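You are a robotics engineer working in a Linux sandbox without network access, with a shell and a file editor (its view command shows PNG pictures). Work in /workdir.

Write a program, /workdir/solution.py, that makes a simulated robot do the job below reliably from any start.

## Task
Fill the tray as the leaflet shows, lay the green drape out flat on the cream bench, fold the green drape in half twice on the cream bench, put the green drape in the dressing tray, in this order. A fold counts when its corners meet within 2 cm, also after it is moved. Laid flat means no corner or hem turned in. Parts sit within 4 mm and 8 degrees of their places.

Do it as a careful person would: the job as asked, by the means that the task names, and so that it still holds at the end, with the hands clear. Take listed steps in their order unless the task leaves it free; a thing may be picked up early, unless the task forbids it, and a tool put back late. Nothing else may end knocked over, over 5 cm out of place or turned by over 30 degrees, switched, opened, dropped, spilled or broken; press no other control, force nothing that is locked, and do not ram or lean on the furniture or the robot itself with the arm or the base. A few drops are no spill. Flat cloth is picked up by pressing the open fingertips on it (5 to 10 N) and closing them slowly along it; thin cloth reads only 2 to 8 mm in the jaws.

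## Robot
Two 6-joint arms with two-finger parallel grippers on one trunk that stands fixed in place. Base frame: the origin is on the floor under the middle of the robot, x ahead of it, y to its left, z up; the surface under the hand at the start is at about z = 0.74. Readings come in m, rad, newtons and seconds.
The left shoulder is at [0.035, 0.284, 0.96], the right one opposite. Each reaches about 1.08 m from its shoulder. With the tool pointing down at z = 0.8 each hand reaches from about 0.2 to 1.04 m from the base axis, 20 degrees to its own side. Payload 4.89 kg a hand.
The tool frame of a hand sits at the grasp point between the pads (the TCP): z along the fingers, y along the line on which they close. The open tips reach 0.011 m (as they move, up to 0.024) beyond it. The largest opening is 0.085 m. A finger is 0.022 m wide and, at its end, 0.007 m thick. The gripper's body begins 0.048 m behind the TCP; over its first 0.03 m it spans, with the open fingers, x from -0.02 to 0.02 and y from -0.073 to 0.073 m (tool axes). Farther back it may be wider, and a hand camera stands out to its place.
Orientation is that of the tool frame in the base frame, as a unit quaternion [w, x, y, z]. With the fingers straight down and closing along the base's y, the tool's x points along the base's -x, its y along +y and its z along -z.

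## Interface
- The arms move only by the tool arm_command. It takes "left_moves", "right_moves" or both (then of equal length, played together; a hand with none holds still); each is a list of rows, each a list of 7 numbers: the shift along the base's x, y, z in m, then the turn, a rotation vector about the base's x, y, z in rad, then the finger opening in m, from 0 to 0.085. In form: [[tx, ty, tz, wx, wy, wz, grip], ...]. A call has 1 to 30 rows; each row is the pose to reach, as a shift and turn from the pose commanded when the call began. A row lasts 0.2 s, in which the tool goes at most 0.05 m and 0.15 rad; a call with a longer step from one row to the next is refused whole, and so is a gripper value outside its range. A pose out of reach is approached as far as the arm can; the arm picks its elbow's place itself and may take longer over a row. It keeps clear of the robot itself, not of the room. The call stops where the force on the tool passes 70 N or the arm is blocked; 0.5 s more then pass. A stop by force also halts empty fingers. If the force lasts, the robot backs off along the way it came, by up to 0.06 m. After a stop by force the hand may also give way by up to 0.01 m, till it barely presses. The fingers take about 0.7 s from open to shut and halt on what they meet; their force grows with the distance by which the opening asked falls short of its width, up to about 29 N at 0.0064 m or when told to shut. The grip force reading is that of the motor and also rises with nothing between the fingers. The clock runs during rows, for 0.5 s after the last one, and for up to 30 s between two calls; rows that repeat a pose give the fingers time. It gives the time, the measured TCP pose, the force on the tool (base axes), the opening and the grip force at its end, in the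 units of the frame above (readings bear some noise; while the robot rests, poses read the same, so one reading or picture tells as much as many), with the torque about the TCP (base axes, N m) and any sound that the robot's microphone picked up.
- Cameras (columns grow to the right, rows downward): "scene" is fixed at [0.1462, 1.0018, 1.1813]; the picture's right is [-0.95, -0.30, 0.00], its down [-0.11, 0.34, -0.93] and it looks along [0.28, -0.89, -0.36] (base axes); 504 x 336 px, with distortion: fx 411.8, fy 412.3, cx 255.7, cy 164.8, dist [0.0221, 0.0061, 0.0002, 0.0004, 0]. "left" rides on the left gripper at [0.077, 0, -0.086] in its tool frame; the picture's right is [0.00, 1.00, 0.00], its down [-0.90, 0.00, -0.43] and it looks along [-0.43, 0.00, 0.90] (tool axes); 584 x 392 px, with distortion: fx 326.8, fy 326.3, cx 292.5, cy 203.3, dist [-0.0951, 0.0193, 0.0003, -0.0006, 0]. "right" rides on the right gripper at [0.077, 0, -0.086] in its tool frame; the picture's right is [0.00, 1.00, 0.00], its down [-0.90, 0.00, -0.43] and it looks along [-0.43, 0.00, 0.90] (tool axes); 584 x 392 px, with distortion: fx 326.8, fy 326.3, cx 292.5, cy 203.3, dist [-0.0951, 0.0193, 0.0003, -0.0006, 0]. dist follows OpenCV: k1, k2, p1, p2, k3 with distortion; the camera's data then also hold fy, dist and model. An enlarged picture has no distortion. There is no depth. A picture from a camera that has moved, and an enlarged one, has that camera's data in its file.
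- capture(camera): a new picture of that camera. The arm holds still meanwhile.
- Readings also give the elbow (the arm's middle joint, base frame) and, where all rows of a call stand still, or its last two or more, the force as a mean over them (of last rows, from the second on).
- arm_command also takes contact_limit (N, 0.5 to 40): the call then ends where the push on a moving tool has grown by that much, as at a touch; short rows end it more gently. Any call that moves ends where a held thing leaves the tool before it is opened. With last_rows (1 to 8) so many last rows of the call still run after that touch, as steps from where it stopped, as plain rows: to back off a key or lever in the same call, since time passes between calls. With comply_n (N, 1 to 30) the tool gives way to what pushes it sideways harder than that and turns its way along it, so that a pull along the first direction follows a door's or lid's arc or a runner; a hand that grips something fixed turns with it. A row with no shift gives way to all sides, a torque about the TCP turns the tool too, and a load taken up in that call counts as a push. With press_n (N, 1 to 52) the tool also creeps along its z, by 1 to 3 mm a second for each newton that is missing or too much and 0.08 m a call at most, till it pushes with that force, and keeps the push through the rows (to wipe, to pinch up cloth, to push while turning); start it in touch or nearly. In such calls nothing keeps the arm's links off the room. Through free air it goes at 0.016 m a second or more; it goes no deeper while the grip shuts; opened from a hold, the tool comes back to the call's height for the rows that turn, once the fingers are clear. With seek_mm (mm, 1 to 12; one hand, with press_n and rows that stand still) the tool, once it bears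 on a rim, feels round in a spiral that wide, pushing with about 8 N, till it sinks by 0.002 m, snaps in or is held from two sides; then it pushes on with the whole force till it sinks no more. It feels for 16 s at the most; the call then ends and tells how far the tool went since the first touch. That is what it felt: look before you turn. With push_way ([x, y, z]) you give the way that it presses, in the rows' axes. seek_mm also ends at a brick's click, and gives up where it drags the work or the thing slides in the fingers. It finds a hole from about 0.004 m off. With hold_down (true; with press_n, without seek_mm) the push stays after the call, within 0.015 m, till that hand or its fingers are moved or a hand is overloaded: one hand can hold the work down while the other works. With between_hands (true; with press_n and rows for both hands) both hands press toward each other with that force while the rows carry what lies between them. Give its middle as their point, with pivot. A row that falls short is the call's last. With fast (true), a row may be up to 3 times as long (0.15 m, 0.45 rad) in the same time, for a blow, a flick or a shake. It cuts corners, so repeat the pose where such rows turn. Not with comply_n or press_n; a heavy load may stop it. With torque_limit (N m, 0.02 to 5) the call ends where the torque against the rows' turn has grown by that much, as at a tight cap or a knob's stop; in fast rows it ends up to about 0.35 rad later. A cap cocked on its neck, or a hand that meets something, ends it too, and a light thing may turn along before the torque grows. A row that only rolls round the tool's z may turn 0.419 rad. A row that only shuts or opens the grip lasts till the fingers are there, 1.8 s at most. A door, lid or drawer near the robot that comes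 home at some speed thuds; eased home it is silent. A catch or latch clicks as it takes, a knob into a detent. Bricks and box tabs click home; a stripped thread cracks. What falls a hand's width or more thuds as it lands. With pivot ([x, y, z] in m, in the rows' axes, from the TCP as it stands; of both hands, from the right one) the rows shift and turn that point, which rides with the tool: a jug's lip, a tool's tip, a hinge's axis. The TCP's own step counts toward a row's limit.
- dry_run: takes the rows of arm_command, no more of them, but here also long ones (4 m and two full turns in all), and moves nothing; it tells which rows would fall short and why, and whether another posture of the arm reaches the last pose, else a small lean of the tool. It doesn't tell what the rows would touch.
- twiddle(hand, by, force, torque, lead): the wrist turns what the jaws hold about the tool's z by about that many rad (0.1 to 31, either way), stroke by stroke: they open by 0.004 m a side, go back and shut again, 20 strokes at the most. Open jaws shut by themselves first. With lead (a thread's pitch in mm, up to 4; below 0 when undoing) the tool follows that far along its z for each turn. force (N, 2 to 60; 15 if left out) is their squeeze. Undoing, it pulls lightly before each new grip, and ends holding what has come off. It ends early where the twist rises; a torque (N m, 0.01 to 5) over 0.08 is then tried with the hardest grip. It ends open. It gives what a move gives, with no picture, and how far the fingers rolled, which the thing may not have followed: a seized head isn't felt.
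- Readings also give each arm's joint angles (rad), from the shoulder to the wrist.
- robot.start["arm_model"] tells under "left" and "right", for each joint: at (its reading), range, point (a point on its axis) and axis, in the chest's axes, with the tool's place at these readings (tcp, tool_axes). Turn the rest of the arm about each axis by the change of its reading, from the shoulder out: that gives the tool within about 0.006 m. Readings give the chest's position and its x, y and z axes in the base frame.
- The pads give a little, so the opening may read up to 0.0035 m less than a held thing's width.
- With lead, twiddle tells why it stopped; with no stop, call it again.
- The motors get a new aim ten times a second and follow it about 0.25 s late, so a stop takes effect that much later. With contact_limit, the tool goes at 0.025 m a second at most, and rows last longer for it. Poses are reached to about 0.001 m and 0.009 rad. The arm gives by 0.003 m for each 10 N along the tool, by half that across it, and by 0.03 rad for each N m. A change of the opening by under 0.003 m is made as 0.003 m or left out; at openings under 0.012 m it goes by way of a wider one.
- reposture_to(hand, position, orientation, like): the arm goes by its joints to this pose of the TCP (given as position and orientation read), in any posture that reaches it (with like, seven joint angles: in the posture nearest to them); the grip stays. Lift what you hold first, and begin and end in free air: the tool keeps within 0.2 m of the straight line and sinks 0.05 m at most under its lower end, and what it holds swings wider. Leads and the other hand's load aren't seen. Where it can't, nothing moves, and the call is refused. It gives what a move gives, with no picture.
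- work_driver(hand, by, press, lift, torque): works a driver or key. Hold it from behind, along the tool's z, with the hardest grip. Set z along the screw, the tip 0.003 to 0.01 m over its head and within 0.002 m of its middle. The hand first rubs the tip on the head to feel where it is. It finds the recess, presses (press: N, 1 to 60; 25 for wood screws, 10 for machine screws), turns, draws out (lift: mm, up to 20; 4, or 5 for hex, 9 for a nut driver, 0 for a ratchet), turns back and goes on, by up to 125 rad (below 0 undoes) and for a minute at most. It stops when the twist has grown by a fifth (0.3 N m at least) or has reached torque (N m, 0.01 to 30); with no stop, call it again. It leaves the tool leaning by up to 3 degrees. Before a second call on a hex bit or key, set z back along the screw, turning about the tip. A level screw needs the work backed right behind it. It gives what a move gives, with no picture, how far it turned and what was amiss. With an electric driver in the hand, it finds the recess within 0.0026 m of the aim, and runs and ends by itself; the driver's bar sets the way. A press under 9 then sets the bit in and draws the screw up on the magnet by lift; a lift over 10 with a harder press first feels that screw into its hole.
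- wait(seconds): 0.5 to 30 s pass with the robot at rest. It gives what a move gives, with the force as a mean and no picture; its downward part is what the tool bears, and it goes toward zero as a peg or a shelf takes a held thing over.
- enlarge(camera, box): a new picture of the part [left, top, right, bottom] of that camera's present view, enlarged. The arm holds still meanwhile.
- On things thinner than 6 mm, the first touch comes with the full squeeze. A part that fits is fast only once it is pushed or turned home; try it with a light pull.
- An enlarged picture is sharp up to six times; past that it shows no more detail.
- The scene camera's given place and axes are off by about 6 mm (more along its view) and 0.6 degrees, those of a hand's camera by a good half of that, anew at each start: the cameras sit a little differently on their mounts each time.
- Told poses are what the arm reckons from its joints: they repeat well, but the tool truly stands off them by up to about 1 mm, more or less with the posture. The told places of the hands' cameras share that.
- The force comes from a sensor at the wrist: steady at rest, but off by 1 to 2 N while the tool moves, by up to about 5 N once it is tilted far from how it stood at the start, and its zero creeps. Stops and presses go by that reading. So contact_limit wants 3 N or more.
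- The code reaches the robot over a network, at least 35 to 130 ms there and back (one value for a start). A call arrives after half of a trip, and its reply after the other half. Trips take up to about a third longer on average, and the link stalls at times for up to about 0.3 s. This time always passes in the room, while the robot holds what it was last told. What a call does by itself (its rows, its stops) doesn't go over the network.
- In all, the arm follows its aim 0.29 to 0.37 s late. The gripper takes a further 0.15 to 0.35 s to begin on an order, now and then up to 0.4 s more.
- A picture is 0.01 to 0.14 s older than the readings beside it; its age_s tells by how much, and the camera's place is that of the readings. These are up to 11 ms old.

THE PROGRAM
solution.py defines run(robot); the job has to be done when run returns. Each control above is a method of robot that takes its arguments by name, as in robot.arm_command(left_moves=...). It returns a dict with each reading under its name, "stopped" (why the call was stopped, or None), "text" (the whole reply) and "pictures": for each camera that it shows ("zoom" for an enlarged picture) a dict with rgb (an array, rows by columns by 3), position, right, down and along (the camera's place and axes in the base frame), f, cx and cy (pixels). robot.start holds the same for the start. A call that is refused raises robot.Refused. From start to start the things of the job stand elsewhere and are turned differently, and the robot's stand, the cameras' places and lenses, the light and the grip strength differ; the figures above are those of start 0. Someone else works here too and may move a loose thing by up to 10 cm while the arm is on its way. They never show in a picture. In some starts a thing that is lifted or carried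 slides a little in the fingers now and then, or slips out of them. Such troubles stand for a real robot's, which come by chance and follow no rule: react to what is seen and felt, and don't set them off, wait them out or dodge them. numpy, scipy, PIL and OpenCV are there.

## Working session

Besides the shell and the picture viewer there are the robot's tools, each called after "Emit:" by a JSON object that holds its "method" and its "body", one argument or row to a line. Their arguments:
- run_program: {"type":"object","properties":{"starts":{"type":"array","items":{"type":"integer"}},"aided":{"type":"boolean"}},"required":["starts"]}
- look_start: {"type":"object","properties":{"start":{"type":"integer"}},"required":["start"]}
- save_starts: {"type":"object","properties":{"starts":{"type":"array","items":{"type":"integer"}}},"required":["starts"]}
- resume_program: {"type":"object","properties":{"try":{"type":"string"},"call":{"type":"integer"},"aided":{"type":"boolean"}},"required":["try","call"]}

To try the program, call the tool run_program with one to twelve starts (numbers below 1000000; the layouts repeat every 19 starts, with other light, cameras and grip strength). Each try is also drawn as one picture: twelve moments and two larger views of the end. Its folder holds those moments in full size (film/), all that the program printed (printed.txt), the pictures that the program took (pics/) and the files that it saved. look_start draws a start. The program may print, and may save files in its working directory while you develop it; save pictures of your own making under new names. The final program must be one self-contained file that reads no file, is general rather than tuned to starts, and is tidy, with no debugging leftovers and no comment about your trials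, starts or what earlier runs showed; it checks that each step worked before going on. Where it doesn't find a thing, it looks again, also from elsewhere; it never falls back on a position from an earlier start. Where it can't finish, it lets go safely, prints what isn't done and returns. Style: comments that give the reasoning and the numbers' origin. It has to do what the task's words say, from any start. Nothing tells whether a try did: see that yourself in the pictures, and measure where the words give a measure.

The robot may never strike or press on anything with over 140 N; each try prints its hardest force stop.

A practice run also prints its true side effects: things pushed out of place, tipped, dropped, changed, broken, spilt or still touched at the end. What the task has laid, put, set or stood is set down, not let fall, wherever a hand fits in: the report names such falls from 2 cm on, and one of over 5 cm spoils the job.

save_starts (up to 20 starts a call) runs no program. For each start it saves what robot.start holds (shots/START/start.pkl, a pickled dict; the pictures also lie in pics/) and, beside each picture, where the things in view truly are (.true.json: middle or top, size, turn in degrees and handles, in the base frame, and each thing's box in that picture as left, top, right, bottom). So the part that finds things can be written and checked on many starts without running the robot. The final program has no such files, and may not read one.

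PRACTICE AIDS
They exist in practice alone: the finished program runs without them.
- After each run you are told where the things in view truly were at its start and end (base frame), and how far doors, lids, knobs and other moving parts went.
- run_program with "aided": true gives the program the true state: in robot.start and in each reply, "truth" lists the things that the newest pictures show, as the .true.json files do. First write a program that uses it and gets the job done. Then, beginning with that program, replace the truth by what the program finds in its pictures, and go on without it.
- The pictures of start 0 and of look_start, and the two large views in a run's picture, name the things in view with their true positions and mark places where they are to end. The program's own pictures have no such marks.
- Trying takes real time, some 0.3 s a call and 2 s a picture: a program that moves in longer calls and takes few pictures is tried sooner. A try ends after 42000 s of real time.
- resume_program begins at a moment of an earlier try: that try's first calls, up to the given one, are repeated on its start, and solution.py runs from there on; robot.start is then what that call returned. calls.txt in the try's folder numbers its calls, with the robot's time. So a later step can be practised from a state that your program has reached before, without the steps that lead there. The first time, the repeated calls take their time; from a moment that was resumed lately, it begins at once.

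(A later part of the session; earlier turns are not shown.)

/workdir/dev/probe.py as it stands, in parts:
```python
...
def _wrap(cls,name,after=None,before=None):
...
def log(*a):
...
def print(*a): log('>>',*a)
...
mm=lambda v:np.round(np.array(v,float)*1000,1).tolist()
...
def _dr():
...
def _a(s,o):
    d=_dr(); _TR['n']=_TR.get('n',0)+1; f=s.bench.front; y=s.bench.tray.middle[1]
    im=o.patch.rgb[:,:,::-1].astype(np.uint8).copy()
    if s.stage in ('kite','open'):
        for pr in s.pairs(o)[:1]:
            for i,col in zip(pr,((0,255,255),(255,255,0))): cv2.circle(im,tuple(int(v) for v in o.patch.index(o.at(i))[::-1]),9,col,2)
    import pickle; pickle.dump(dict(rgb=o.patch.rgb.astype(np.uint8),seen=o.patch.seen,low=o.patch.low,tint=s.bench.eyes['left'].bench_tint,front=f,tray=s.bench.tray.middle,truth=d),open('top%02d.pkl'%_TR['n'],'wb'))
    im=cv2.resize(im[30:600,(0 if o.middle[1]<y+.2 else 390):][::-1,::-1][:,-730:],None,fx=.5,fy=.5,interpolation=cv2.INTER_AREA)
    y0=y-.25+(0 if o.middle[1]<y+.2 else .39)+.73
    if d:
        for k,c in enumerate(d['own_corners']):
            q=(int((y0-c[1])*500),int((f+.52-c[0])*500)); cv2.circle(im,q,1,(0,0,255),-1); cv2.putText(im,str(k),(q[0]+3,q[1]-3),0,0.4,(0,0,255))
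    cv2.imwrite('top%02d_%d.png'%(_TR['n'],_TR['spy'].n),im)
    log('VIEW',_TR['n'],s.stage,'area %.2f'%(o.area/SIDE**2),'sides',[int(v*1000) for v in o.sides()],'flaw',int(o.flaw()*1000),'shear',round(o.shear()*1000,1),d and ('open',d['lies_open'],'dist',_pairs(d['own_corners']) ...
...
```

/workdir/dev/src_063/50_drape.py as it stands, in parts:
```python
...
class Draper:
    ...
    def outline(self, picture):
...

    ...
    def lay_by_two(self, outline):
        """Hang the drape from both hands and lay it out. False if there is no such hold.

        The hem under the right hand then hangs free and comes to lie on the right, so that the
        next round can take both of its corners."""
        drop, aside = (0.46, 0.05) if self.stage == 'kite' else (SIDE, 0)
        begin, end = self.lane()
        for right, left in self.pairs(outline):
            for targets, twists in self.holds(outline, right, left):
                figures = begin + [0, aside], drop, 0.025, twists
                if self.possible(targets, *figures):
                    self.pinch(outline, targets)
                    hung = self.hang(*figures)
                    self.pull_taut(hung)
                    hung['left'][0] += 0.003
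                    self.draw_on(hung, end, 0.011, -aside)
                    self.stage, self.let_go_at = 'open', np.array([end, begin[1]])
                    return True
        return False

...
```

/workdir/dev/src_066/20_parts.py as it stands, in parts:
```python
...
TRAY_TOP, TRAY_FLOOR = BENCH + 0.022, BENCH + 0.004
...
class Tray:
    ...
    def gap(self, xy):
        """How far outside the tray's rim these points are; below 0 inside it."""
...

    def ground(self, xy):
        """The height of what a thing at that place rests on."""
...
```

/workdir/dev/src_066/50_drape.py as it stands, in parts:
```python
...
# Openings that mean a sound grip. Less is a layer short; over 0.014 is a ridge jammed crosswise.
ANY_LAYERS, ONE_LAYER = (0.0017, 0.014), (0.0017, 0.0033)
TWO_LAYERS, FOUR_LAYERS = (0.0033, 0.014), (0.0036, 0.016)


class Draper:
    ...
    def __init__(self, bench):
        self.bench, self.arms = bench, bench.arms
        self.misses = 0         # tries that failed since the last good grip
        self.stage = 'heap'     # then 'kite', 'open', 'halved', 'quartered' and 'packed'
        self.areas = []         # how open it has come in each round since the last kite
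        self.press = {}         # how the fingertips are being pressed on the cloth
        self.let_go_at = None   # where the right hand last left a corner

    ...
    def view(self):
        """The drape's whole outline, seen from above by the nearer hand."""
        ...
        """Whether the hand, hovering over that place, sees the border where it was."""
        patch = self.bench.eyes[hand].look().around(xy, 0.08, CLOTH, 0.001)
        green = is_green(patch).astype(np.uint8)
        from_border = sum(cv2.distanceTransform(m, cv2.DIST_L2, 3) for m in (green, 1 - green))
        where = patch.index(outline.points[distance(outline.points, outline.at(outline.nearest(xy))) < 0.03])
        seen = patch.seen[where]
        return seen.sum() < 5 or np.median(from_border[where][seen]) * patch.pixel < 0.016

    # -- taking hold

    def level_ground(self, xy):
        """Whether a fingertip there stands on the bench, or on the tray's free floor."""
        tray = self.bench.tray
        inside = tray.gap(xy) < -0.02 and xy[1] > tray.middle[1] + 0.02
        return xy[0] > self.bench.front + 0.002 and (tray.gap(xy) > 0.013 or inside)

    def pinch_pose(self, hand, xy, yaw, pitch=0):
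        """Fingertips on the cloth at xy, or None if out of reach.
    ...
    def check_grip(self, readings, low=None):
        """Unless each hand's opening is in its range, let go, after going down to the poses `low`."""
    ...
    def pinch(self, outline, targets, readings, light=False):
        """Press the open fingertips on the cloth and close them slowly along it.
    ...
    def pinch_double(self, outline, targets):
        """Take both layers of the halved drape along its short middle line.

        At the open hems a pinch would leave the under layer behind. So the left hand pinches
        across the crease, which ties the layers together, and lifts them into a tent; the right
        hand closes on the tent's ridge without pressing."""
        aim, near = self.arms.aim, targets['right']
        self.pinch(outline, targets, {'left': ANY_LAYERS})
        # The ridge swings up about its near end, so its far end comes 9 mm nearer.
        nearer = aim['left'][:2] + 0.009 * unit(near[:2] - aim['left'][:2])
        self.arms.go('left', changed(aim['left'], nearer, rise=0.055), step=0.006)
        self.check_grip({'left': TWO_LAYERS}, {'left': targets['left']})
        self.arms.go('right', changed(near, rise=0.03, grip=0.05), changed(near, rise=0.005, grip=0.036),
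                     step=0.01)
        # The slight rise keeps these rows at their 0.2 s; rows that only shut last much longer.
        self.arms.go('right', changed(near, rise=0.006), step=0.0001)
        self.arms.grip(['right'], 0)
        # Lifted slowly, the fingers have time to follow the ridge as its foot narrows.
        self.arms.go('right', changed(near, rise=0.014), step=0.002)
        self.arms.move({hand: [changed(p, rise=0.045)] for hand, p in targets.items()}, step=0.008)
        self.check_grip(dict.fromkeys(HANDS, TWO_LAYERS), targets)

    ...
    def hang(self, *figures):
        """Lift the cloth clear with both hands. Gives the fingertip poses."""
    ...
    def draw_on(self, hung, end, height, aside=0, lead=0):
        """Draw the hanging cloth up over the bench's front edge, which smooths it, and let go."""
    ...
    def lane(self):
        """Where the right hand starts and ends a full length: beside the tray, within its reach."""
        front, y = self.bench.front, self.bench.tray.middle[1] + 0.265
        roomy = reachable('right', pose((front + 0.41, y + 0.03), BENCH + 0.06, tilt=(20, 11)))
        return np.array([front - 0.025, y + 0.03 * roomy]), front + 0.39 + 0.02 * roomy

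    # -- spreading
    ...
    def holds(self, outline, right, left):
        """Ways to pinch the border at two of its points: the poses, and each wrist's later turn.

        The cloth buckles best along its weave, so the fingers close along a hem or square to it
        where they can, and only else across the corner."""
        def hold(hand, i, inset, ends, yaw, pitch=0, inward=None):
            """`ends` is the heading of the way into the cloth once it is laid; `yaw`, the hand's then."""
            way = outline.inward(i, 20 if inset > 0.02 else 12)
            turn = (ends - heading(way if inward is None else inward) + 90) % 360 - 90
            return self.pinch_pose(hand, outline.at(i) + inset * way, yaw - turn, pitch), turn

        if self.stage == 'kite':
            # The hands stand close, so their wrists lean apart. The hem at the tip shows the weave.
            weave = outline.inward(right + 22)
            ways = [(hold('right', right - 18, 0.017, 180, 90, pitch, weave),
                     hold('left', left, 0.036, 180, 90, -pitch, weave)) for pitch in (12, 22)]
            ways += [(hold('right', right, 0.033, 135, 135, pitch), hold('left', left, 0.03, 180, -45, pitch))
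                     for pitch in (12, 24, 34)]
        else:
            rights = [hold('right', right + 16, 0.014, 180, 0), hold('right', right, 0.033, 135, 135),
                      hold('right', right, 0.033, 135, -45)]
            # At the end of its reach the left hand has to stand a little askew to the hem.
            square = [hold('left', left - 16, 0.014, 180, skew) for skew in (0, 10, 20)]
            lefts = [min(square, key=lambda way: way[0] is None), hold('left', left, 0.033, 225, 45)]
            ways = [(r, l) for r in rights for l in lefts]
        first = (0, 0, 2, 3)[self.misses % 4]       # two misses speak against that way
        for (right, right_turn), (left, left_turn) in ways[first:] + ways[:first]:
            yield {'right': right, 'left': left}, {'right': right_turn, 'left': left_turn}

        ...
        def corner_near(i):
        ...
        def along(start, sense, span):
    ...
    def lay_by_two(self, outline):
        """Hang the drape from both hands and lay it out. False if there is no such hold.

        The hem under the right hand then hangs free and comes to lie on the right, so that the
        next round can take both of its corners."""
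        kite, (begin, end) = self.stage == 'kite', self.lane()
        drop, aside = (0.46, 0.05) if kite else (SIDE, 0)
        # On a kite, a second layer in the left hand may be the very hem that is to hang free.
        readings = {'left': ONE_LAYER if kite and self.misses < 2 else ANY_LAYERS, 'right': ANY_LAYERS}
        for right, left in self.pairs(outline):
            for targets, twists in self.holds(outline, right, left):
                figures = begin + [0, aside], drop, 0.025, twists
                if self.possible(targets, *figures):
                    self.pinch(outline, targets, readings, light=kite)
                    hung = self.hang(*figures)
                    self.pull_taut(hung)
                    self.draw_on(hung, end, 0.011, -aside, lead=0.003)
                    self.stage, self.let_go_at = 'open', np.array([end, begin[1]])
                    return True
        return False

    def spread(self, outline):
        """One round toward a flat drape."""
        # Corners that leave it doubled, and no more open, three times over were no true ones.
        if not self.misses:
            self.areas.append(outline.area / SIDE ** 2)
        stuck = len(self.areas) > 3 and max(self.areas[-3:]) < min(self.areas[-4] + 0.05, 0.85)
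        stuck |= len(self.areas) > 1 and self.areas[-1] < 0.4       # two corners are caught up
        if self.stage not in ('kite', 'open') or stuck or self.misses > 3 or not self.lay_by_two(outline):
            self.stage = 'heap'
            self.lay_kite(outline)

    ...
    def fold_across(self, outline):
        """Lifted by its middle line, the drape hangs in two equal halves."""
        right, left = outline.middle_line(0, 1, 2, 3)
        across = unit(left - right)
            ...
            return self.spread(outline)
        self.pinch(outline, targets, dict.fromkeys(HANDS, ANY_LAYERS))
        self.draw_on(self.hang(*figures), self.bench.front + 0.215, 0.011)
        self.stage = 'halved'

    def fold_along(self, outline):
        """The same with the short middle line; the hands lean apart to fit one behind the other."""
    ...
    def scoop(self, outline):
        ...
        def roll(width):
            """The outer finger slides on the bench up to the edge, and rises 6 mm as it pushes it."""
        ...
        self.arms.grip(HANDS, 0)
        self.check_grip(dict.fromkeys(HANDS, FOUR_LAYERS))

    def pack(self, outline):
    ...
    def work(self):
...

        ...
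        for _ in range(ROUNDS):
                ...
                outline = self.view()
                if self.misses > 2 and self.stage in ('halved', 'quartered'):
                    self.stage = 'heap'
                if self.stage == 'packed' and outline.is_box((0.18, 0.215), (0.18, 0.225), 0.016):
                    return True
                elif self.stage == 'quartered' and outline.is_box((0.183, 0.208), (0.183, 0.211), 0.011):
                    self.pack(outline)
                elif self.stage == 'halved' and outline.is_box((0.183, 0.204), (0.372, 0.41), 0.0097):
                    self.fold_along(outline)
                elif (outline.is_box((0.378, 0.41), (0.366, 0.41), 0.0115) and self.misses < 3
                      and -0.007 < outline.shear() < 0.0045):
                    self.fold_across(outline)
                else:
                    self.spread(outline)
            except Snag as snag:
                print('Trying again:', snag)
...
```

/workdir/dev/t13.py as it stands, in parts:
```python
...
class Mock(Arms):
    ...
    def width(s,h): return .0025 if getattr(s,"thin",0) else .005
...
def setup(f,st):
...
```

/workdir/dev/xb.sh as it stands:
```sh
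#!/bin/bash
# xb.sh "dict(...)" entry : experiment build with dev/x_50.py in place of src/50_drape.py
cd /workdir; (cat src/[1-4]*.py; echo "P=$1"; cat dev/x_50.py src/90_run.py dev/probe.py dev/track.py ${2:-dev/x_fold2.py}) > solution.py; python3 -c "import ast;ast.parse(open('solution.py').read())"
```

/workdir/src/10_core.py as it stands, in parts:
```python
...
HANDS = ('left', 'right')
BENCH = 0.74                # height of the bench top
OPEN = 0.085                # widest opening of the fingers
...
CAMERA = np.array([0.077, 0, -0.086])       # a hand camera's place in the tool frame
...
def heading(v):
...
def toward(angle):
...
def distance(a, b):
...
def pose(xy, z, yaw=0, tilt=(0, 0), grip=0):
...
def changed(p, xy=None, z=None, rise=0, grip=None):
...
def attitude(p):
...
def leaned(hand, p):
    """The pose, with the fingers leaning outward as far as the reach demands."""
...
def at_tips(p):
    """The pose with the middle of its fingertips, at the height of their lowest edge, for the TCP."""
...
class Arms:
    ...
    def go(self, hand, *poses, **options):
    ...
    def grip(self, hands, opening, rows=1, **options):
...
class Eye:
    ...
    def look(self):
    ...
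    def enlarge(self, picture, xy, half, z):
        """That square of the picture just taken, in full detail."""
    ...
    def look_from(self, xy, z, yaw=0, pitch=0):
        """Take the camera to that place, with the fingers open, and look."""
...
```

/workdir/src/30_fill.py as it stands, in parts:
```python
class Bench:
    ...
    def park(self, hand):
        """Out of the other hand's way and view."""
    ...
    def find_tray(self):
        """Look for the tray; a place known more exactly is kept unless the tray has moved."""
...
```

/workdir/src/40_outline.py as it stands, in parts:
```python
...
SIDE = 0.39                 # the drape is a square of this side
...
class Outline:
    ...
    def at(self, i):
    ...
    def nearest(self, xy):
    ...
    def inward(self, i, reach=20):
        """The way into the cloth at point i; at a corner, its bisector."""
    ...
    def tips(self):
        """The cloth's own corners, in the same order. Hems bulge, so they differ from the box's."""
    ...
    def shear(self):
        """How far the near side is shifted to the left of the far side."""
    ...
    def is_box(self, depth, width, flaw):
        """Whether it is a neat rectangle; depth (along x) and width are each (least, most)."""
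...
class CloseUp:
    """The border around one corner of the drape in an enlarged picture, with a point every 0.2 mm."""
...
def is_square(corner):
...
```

```bash
cd /workdir; python3 - <<'EOF'
def sub(f,a,b):
    s=open(f).read(); assert s.count(a)==1,(f,a,s.count(a)); open(f,'w').write(s.replace(a,b))
D='src/50_drape.py'
sub(D,'''ANY_LAYERS, ONE_LAYER = (0.0017, 0.014), (0.0017, 0.0033)
TWO_LAYERS, FOUR_LAYERS = (0.0033, 0.014), (0.0036, 0.016)
''','''ANY_LAYERS, ONE_LAYER, TWO_LAYERS = (0.0017, 0.014), (0.0017, 0.0033), (0.003, 0.014)
SHARP_RIDGE = (0.0017, 0.004)       # of one layer; a thicker one is rolled over, and lopsided
FOLDED = ('halved', 'quartered', 'packed')
''')
sub(D,'''        self.stage = 'heap'     # then 'kite', 'open', 'halved', 'quartered' and 'packed'
        self.areas = []         # how open it has come in each round since the last kite
''','''        self.stage = 'heap'     # then 'kite', 'open' and the FOLDED ones, or else 'misfolded'
        self.areas = []         # how open it has come in each round since the last fresh start
        self.curl_limit = 0.008
''')
sub(D,'''    # -- taking hold
''','''    def close_up(self, xy, aside, height, yaw, pitch):
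        """The corner at xy, seen by the right hand from that far to its left."""
        eye, z, half = self.bench.eyes['right'], self.bench.tray.ground(xy) + 0.002, 0.04
        picture = eye.look_from(xy + [0, aside], BENCH + height, yaw, pitch)
        return CloseUp(eye.enlarge(picture, xy, half, z), xy, half, z)

    def curl(self, outline):
        """How high the flat drape's near left corner stands, which will lie on top of the packet."""
        self.bench.park('left')
        xy = outline.tips()[3]
        low = self.close_up(xy, -0.45, 0.3, 90, 25)
        return (low.tip(110) - xy)[1] / (low.slope - 0.5)       # the outline was seen at a slope of 0.5

    def mismatch(self, outline):
        """How far apart the packet's four corners are, at the most.

        The top one shows from the left, where it seems to shift by its height; those that
        stick out show from above, and the lowest one from the right."""
        self.bench.park('left')
        views = [self.close_up(outline.tips()[0], aside, 0.25, -90, pitch)
                 for aside, pitch in ((0.25, 0), (0.11, 0), (0, -15), (-0.18, -45))]
        corners = [np.vstack([view.steps, view.tip(225)]) for view in views]
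        flat, steep = views[:2]
        height = (flat.tip(250) - steep.tip(250))[1] / (flat.slope - steep.slope)
        return np.linalg.norm([np.ptp(np.vstack(corners)[:, 0]), np.ptp(corners[2][:, 1]), height])

    def is_neat(self, outline):
        """Whether the drape lies as it should at this stage; before the first fold, quite flat."""
        if self.stage == 'halved':
            return outline.is_box((0.183, 0.204), (0.372, 0.41), 0.012)
        if self.stage == 'packed':
            self.bench.find_tray()
            if any(self.bench.tray.ground(xy) != TRAY_FLOOR for xy in outline.tips()):
                return False
        if self.stage in FOLDED:
            # The job allows 0.02; the close-ups measure to about 1 mm.
            return outline.is_box((0.18, 0.215), (0.18, 0.22), 0.016) and self.mismatch(outline) < 0.019
        # Shear stays in the cloth and sets the halves off; the fold itself adds some -3 mm.
        if not (outline.is_box((0.378, 0.41), (0.366, 0.41), 0.0115) and -0.002 < outline.shear() < 0.008):
            return False
        # Each round brings another corner to the near left, but all four may be curled.
        self.curl_limit += 0.001
        return self.curl(outline) < self.curl_limit

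    # -- taking hold
''')
sub(D,'''        inside = tray.gap(xy) < -0.02 and xy[1] > tray.middle[1] + 0.02
''','''        inside = tray.gap(xy) < -0.02 and xy[1] > tray.middle[1] - 0.045       # clear of the parts
''')
sub(D,'''        # The slight rise keeps these rows at their 0.2 s; rows that only shut last much longer.
        self.arms.go('right', changed(near, rise=0.006), step=0.0001)
        self.arms.grip(['right'], 0)
''','''        for opening in (0.018, 0):      # such rows take seconds each, and a call must not last long
            self.arms.grip(['right'], opening, rows=3)
''')
sub(D,'''        return np.array([front - 0.025, y + 0.03 * roomy]), front + 0.39 + 0.02 * roomy
''','''        # The hanging hem swings by 0.025 and must miss the bench; at 0.315 the wrists near the trunk.
        begin = max(front - 0.055, 0.315)
        return np.array([begin, y + 0.03 * roomy]), front + 0.39 + 0.02 * roomy
''')
sub(D,'''        if self.stage == 'kite':
            # The hands stand close, so their wrists lean apart. The hem at the tip shows the weave.
            weave = outline.inward(right + 22)
            ways = [(hold('right', right - 18, 0.017, 180, 90, pitch, weave),
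''','''        if self.stage != 'open':
            # The hands stand close, so their wrists lean apart. The hem at the tip shows the weave.
            weave = outline.inward(right + 22)
            inset = 0.017 if self.stage == 'kite' else 0.026       # the top layer may lie short
            ways = [(hold('right', right - 18, inset, 180, 90, pitch, weave),
''')
sub(D,"way = outline.inward(i, 20 if inset > 0.02 else 12)","way = outline.inward(i, 20 if inset > 0.028 else 12)")
sub(D,'''        if self.stage == 'kite':
            tip = corner_near(int(np.argmin(outline.points @ toward(58))))
            return [(tip, along(tip, 1, span)) for span in np.roll((0.19, 0.16, 0.23), -self.misses)]
        known = corner_near(outline.nearest(self.let_go_at + 0.033 * toward(-45)))
        side = [c.index for c in corners if is_square(c) and 0.22 < distance(c.xy, outline.at(known)) < 0.42
                and -40 < heading(outline.at(known) - c.xy) < 50]
        side.sort(key=lambda i: (known - i) % len(outline.points))
        return [(i, known) for i in side + [corner_near(int(np.argmin(outline.points @ toward(45))))]
                if distance(outline.at(i), outline.at(known)) > 0.22]
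''','''        if self.stage != 'open':
            tip = corner_near(int(np.argmin(outline.points @ toward(58))))
            spans = np.roll((0.19, 0.16, 0.23), -self.misses) if self.stage == 'kite' else (0.16,)
            return [(tip, along(tip, 1, span)) for span in spans]
        known = corner_near(outline.nearest(self.let_go_at + 0.033 * toward(-45)))
        square = [c for c in corners if is_square(c)]
        side = [c.index for c in square if 0.22 < distance(c.xy, outline.at(known)) < 0.42
                and -40 < heading(outline.at(known) - c.xy) < 50]
        side.sort(key=lambda i: (known - i) % len(outline.points))
        side.append(corner_near(int(np.argmin(outline.points @ toward(45)))))
        any_hem = [(a.index, b.index) for a, b in zip(square, square[1:] + square[:1])
                   if 0.3 < distance(a.xy, b.xy) < 0.42 and abs(heading(b.xy - a.xy)) < 100]
        return [(i, known) for i in side if distance(outline.at(i), outline.at(known)) > 0.22] + any_hem
''')
sub(D,'''        kite, (begin, end) = self.stage == 'kite', self.lane()
        drop, aside = (0.46, 0.05) if kite else (SIDE, 0)
        # On a kite, a second layer in the left hand may be the very hem that is to hang free.
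        readings = {'left': ONE_LAYER if kite and self.misses < 2 else ANY_LAYERS, 'right': ANY_LAYERS}
''','''        (begin, end), area = self.lane(), outline.area / SIDE ** 2
        drop, aside = (SIDE, 0) if self.stage == 'open' else (0.46, 0.05)
        # Which hands must take the top layer alone, or they would hold what is to fall open.
        if self.stage == 'misfolded':
            single = HANDS if area < 0.35 else ['right']
        else:
            single = [] if self.misses > 1 or area > 0.6 else ['left' if self.stage == 'kite' else 'right']
        readings = {hand: ONE_LAYER if hand in single else ANY_LAYERS for hand in HANDS}
''')
sub(D,"self.pinch(outline, targets, readings, light=kite)","self.pinch(outline, targets, readings, light=area < 0.6)")
sub(D,"self.draw_on(hung, end, 0.011, -aside, lead=0.003)","self.draw_on(hung, end, 0.011, -aside)")
sub(D,'''        # Corners that leave it doubled, and no more open, three times over were no true ones.
        if not self.misses:
            self.areas.append(outline.area / SIDE ** 2)
''','''        if self.stage in FOLDED:
            self.stage, self.misses, self.areas = 'misfolded', 0, []
        elif not self.misses:
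            self.areas.append(outline.area / SIDE ** 2)
        # Corners that leave it doubled, and no more open, three times over were no true ones.
''')
sub(D,"if self.stage not in ('kite', 'open') or stuck","if self.stage == 'heap' or stuck")
sub(D,"self.pinch(outline, targets, dict.fromkeys(HANDS, ANY_LAYERS))\n        self.draw_on(self.hang(*figures), self.bench.front + 0.215","self.pinch(outline, targets, dict.fromkeys(HANDS, SHARP_RIDGE))\n        self.draw_on(self.hang(*figures), self.bench.front + 0.215")
sub(D,'''        self.check_grip(dict.fromkeys(HANDS, FOUR_LAYERS))
''','''        # On the right the inner layers are loose: they are missed below that range, and jammed above.
        self.check_grip({'left': (0.0036, 0.016), 'right': (0.0045, 0.0105)})
''')
sub(D,'''                if self.misses > 2 and self.stage in ('halved', 'quartered'):
                    self.stage = 'heap'
                if self.stage == 'packed' and outline.is_box((0.18, 0.215), (0.18, 0.225), 0.016):
                    return True
                elif self.stage == 'quartered' and outline.is_box((0.183, 0.208), (0.183, 0.211), 0.011):
                    self.pack(outline)
                elif self.stage == 'halved' and outline.is_box((0.183, 0.204), (0.372, 0.41), 0.0097):
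                    self.fold_along(outline)
                elif (outline.is_box((0.378, 0.41), (0.366, 0.41), 0.0115) and self.misses < 3
                      and -0.007 < outline.shear() < 0.0045):
                    self.fold_across(outline)
                else:
                    self.spread(outline)
''','''                if self.misses > 2 or not self.is_neat(outline):
                    self.spread(outline)
                elif self.stage == 'packed':
                    return True
                elif self.stage == 'quartered':
                    self.pack(outline)
                elif self.stage == 'halved':
                    self.fold_along(outline)
                else:
                    self.fold_across(outline)
''')
EOF
cat > dev/track.py <<'EOF'


# ---- dev: follow the true corners through folds and packing; keep the close-ups
import pickle as _pk
def _corners(s,tag):
    if not _TR.get('aided'): return
    for h in HANDS:
        _TR['last']=[]; s.bench.eyes[h].look()
        if _dr(): break
    else:
        s.arms.robot.capture(camera='scene')
    d=_dr(); log('TRACK',tag,d and d['own_corners'],[mm(s.arms.width(h)) for h in HANDS],[at_tips(s.arms.aim[h])[:3].round(4).tolist() for h in HANDS])
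def _mode(name):
    f=getattr(Draper,name)
    def g(s,*a,**k):
        _TR['mode']=name
        try: return f(s,*a,**k)
        finally: _TR['mode']=None
    setattr(Draper,name,g)
for _n in ('fold_across','fold_along','pack'): _mode(_n)
_on=lambda:_TR.get('mode')
_wrap(Draper,'hang',lambda s,r,*a:_on() and _corners(s,_on()+' hung'))
_ci=CloseUp.__init__
def _c2(s,picture,xy,half,z):
    _TR.setdefault('cu',[]).append(dict(shot=picture.shot,xy=xy,half=half,z=z,mount=picture.eye.mount,tint=picture.eye.bench_tint))
    _ci(s,picture,xy,half,z); _TR['cu'][-1].update(steps=s.steps,tip=s.tip(250),slope=s.slope)
CloseUp.__init__=_c2
def _keep(name):
    f=getattr(Draper,name)
    def g(s,o):
        _TR['cu']=[]; d=_dr(); r=None
        try:
            r=f(s,o); return r
        finally:
            c=d and np.array(d['own_corners'])
            _pk.dump(dict(stage=s.stage,views=_TR['cu'],truth=d,result=r,tips=o.tips()),open('%s%02d.pkl'%(name,_TR['n']),'wb'))
            if name=='curl': log('CURL',r and mm(r),'true',d and mm(c[distance(c[:,:2],o.tips()[3]).argmin(),2]-BENCH))
            else: log('GAP',r and mm(r),'true',d and (mm(max(distance(a,b) for a in c for b in c)),mm(np.ptp(c,axis=0))))
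    setattr(Draper,name,g)
_keep('curl'); _keep('mismatch')
EOF
sed -i "s/if s.stage in ('kite','open'):/if s.stage in ('kite','open','misfolded'):/" dev/probe.py
cat > dev/t33.py <<'EOF'
exec(open('dev/t13.py').read().split("if __name__")[0])
for f,st in (('runs/066_start155/top20.pkl','halved'),('runs/066_start155/top14.pkl','quartered'),('runs/066_start151/top09.pkl','packed'),('runs/066_start159/top18.pkl','packed'),('runs/066_start148/top09.pkl','packed'),('runs/066_start157/top05.pkl','open'),('runs/066_start150/top09.pkl','halved')):
    o,D=setup(f,st); D.arms.thin=True; P=D.pinch
    def pin(outline,t,r,light=False): print('   ',{h:(at_tips(p)[:2].round(3).tolist(),p[3:6].round().tolist()) for h,p in t.items()},r,light); P(outline,t,r,light)
    D.pinch=pin; print(f,D.bench.front,o.tips()[0].round(3)); D.spread(o); print('   ->',D.stage,int(D.arms.maxlean))
o,D=setup('runs/066_start150/top09.pkl','halved'); D.fold_along(o); print(D.stage)
for fr,ty in ((.549,-.174),(.549,-.274),(.499,-.124),(.349,-.324)):
    xy=np.array([fr+.03,ty+.29])
    for aside,h,yaw,pitch in ((.25,.25,-90,0),(.11,.25,-90,0),(0,.25,-90,-15),(-.18,.25,-90,-45),(.39-.45,.3,90,25)):
        p=pose(xy+[0,aside],BENCH+h,yaw,pitch*toward(yaw),OPEN); p[:3]-=attitude(p).apply(CAMERA); print((leaned('right',p)-p)[4:6].round(),round(p[2]-BENCH,3),end=' ')
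    print()
EOF
python3 dev/t33.py
```

```text
Traceback (most recent call last):
  File "/workdir/dev/t33.py", line 1, in <module>
    exec(open('dev/t13.py').read().split("if __name__")[0])
    ~~~~^^^^^^^^^^^^^^^^^^^^^^^^^^^^^^^^^^^^^^^^^^^^^^^^^^^
  File "<string>", line 2
    exec(open('dev/t12.py').read().split("
                                         ^
SyntaxError: unterminated string literal (detected at line 2)
```

```bash
cd /workdir && ls && ls dev src && wc -l src/*.py && cat dev/t33.py && cat dev/t13.py
```

```text
dev
out
pics
runs
shots
solution.py
src
start0
dev:
base.py
batchA.py
batchB.py
build.sh
c2.py
cam.py
close.py
crop.py
e1.py
e10.py
e11.py
e12.py
e13.py
e14.py
e15.py
e16.py
e17.py
e18.py
e2.py
e3.py
e4.py
e5.py
e6.py
e7.py
e8.py
e9.py
last.py
leaf.py
lib.py
mont.py
probe.py
rounds.py
show.py
show2.py
skip.py
sol_030.py
sol_031.py
sol_032.py
src_032
src_063
src_066
t1.py
t10.py
t11.py
t12.py
t13.py
t14.py
t15.py
t16.py
t17.py
t18.py
t19.py
t2.py
t20.py
t21.py
t22.py
t23.py
t24.py
t25.py
t26.py
t27.py
t28.py
t29.py
t3.py
t30.py
t31.py
t32.py
t33.py
t4.py
t5.py
t6.py
t7.py
t8.py
t9.py
tk.py
tops.py
tops.sh
track.py
x_50.py
x_50_mid.py
x_50_s.py
x_drop.py
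x_dry.py
x_fold2.py
x_pack.py
x_scoop.py
x_slip.py
x_steps.py
x_tent.py
x_top.py
xb.sh
xs.sh

src:
10_core.py
20_parts.py
30_fill.py
40_outline.py
50_drape.py
90_run.py
  421 src/10_core.py
  159 src/20_parts.py
  282 src/30_fill.py
  183 src/40_outline.py
  552 src/50_drape.py
   33 src/90_run.py
 1630 total
exec(open('dev/t13.py').read().split("if __name__")[0])
for f,st in (('runs/066_start155/top20.pkl','halved'),('runs/066_start155/top14.pkl','quartered'),('runs/066_start151/top09.pkl','packed'),('runs/066_start159/top18.pkl','packed'),('runs/066_start148/top09.pkl','packed'),('runs/066_start157/top05.pkl','open'),('runs/066_start150/top09.pkl','halved')):
    o,D=setup(f,st); D.arms.thin=True; P=D.pinch
    def pin(outline,t,r,light=False): print('   ',{h:(at_tips(p)[:2].round(3).tolist(),p[3:6].round().tolist()) for h,p in t.items()},r,light); P(outline,t,r,light)
    D.pinch=pin; print(f,D.bench.front,o.tips()[0].round(3)); D.spread(o); print('   ->',D.stage,int(D.arms.maxlean))
o,D=setup('runs/066_start150/top09.pkl','halved'); D.fold_along(o); print(D.stage)
for fr,ty in ((.549,-.174),(.549,-.274),(.499,-.124),(.349,-.324)):
    xy=np.array([fr+.03,ty+.29])
    for aside,h,yaw,pitch in ((.25,.25,-90,0),(.11,.25,-90,0),(0,.25,-90,-15),(-.18,.25,-90,-45),(.39-.45,.3,90,25)):
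        p=pose(xy+[0,aside],BENCH+h,yaw,pitch*toward(yaw),OPEN); p[:3]-=attitude(p).apply(CAMERA); print((leaned('right',p)-p)[4:6].round(),round(p[2]-BENCH,3),end=' ')
    print()
# mock robot: catches Python errors in the cloth moves
exec(open('dev/t12.py').read().split("if __name__")[0])
class Mock(Arms):
    def __init__(s): s.aim={'left':pose((.5,.5),1.05,grip=.08),'right':pose((.5,-.3),1.05,grip=.08)}; s.rows=0; s.maxlean=0
    def width(s,h): return .0025 if getattr(s,"thin",0) else .005
    def load(s,h): return np.zeros((2,3))
    def can(s,paths):
        try: s._rows(paths,.3,.8); return True
        except Snag: return False
    def move(s,paths,step=.045,hold=None,**o):
        R=s._rows(paths,step); s.rows+=len(R); s.maxlean=max(s.maxlean,np.hypot(R[...,4],R[...,5]).max())
        for i,h in enumerate(paths): s.aim[h]=R[-1,i].copy()
def setup(f,st):
    o,D,t=outline(f); D.stage=st; D.arms=D.bench.arms=Mock(); D.still_there=lambda *a:True; D.clearance=lambda f:.15; D.arms.thin=st=="kite"; D.bench.find_tray=lambda:None; b,e=D.lane(); D.let_go_at=np.array([e,b[1]]); return o,D
if __name__=='__main__':
  for s,n,st,fn in ((43,2,'heap','lay_kite'),(44,2,'heap','lay_kite'),(43,4,'kite','lay_by_two'),(43,6,'open','lay_by_two'),(43,7,'open','lay_by_two'),(43,8,'open','fold_across'),(43,11,'open','fold_along'),(43,13,'open','pack')):
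    o,D=setup(f'runs/029_start{s}/top{n:02d}.pkl',st); r=getattr(D,fn)(o); print(s,n,fn,r,D.stage,D.arms.rows,int(D.arms.maxlean),{h:a.round(2).tolist() for h,a in D.arms.aim.items()})
```

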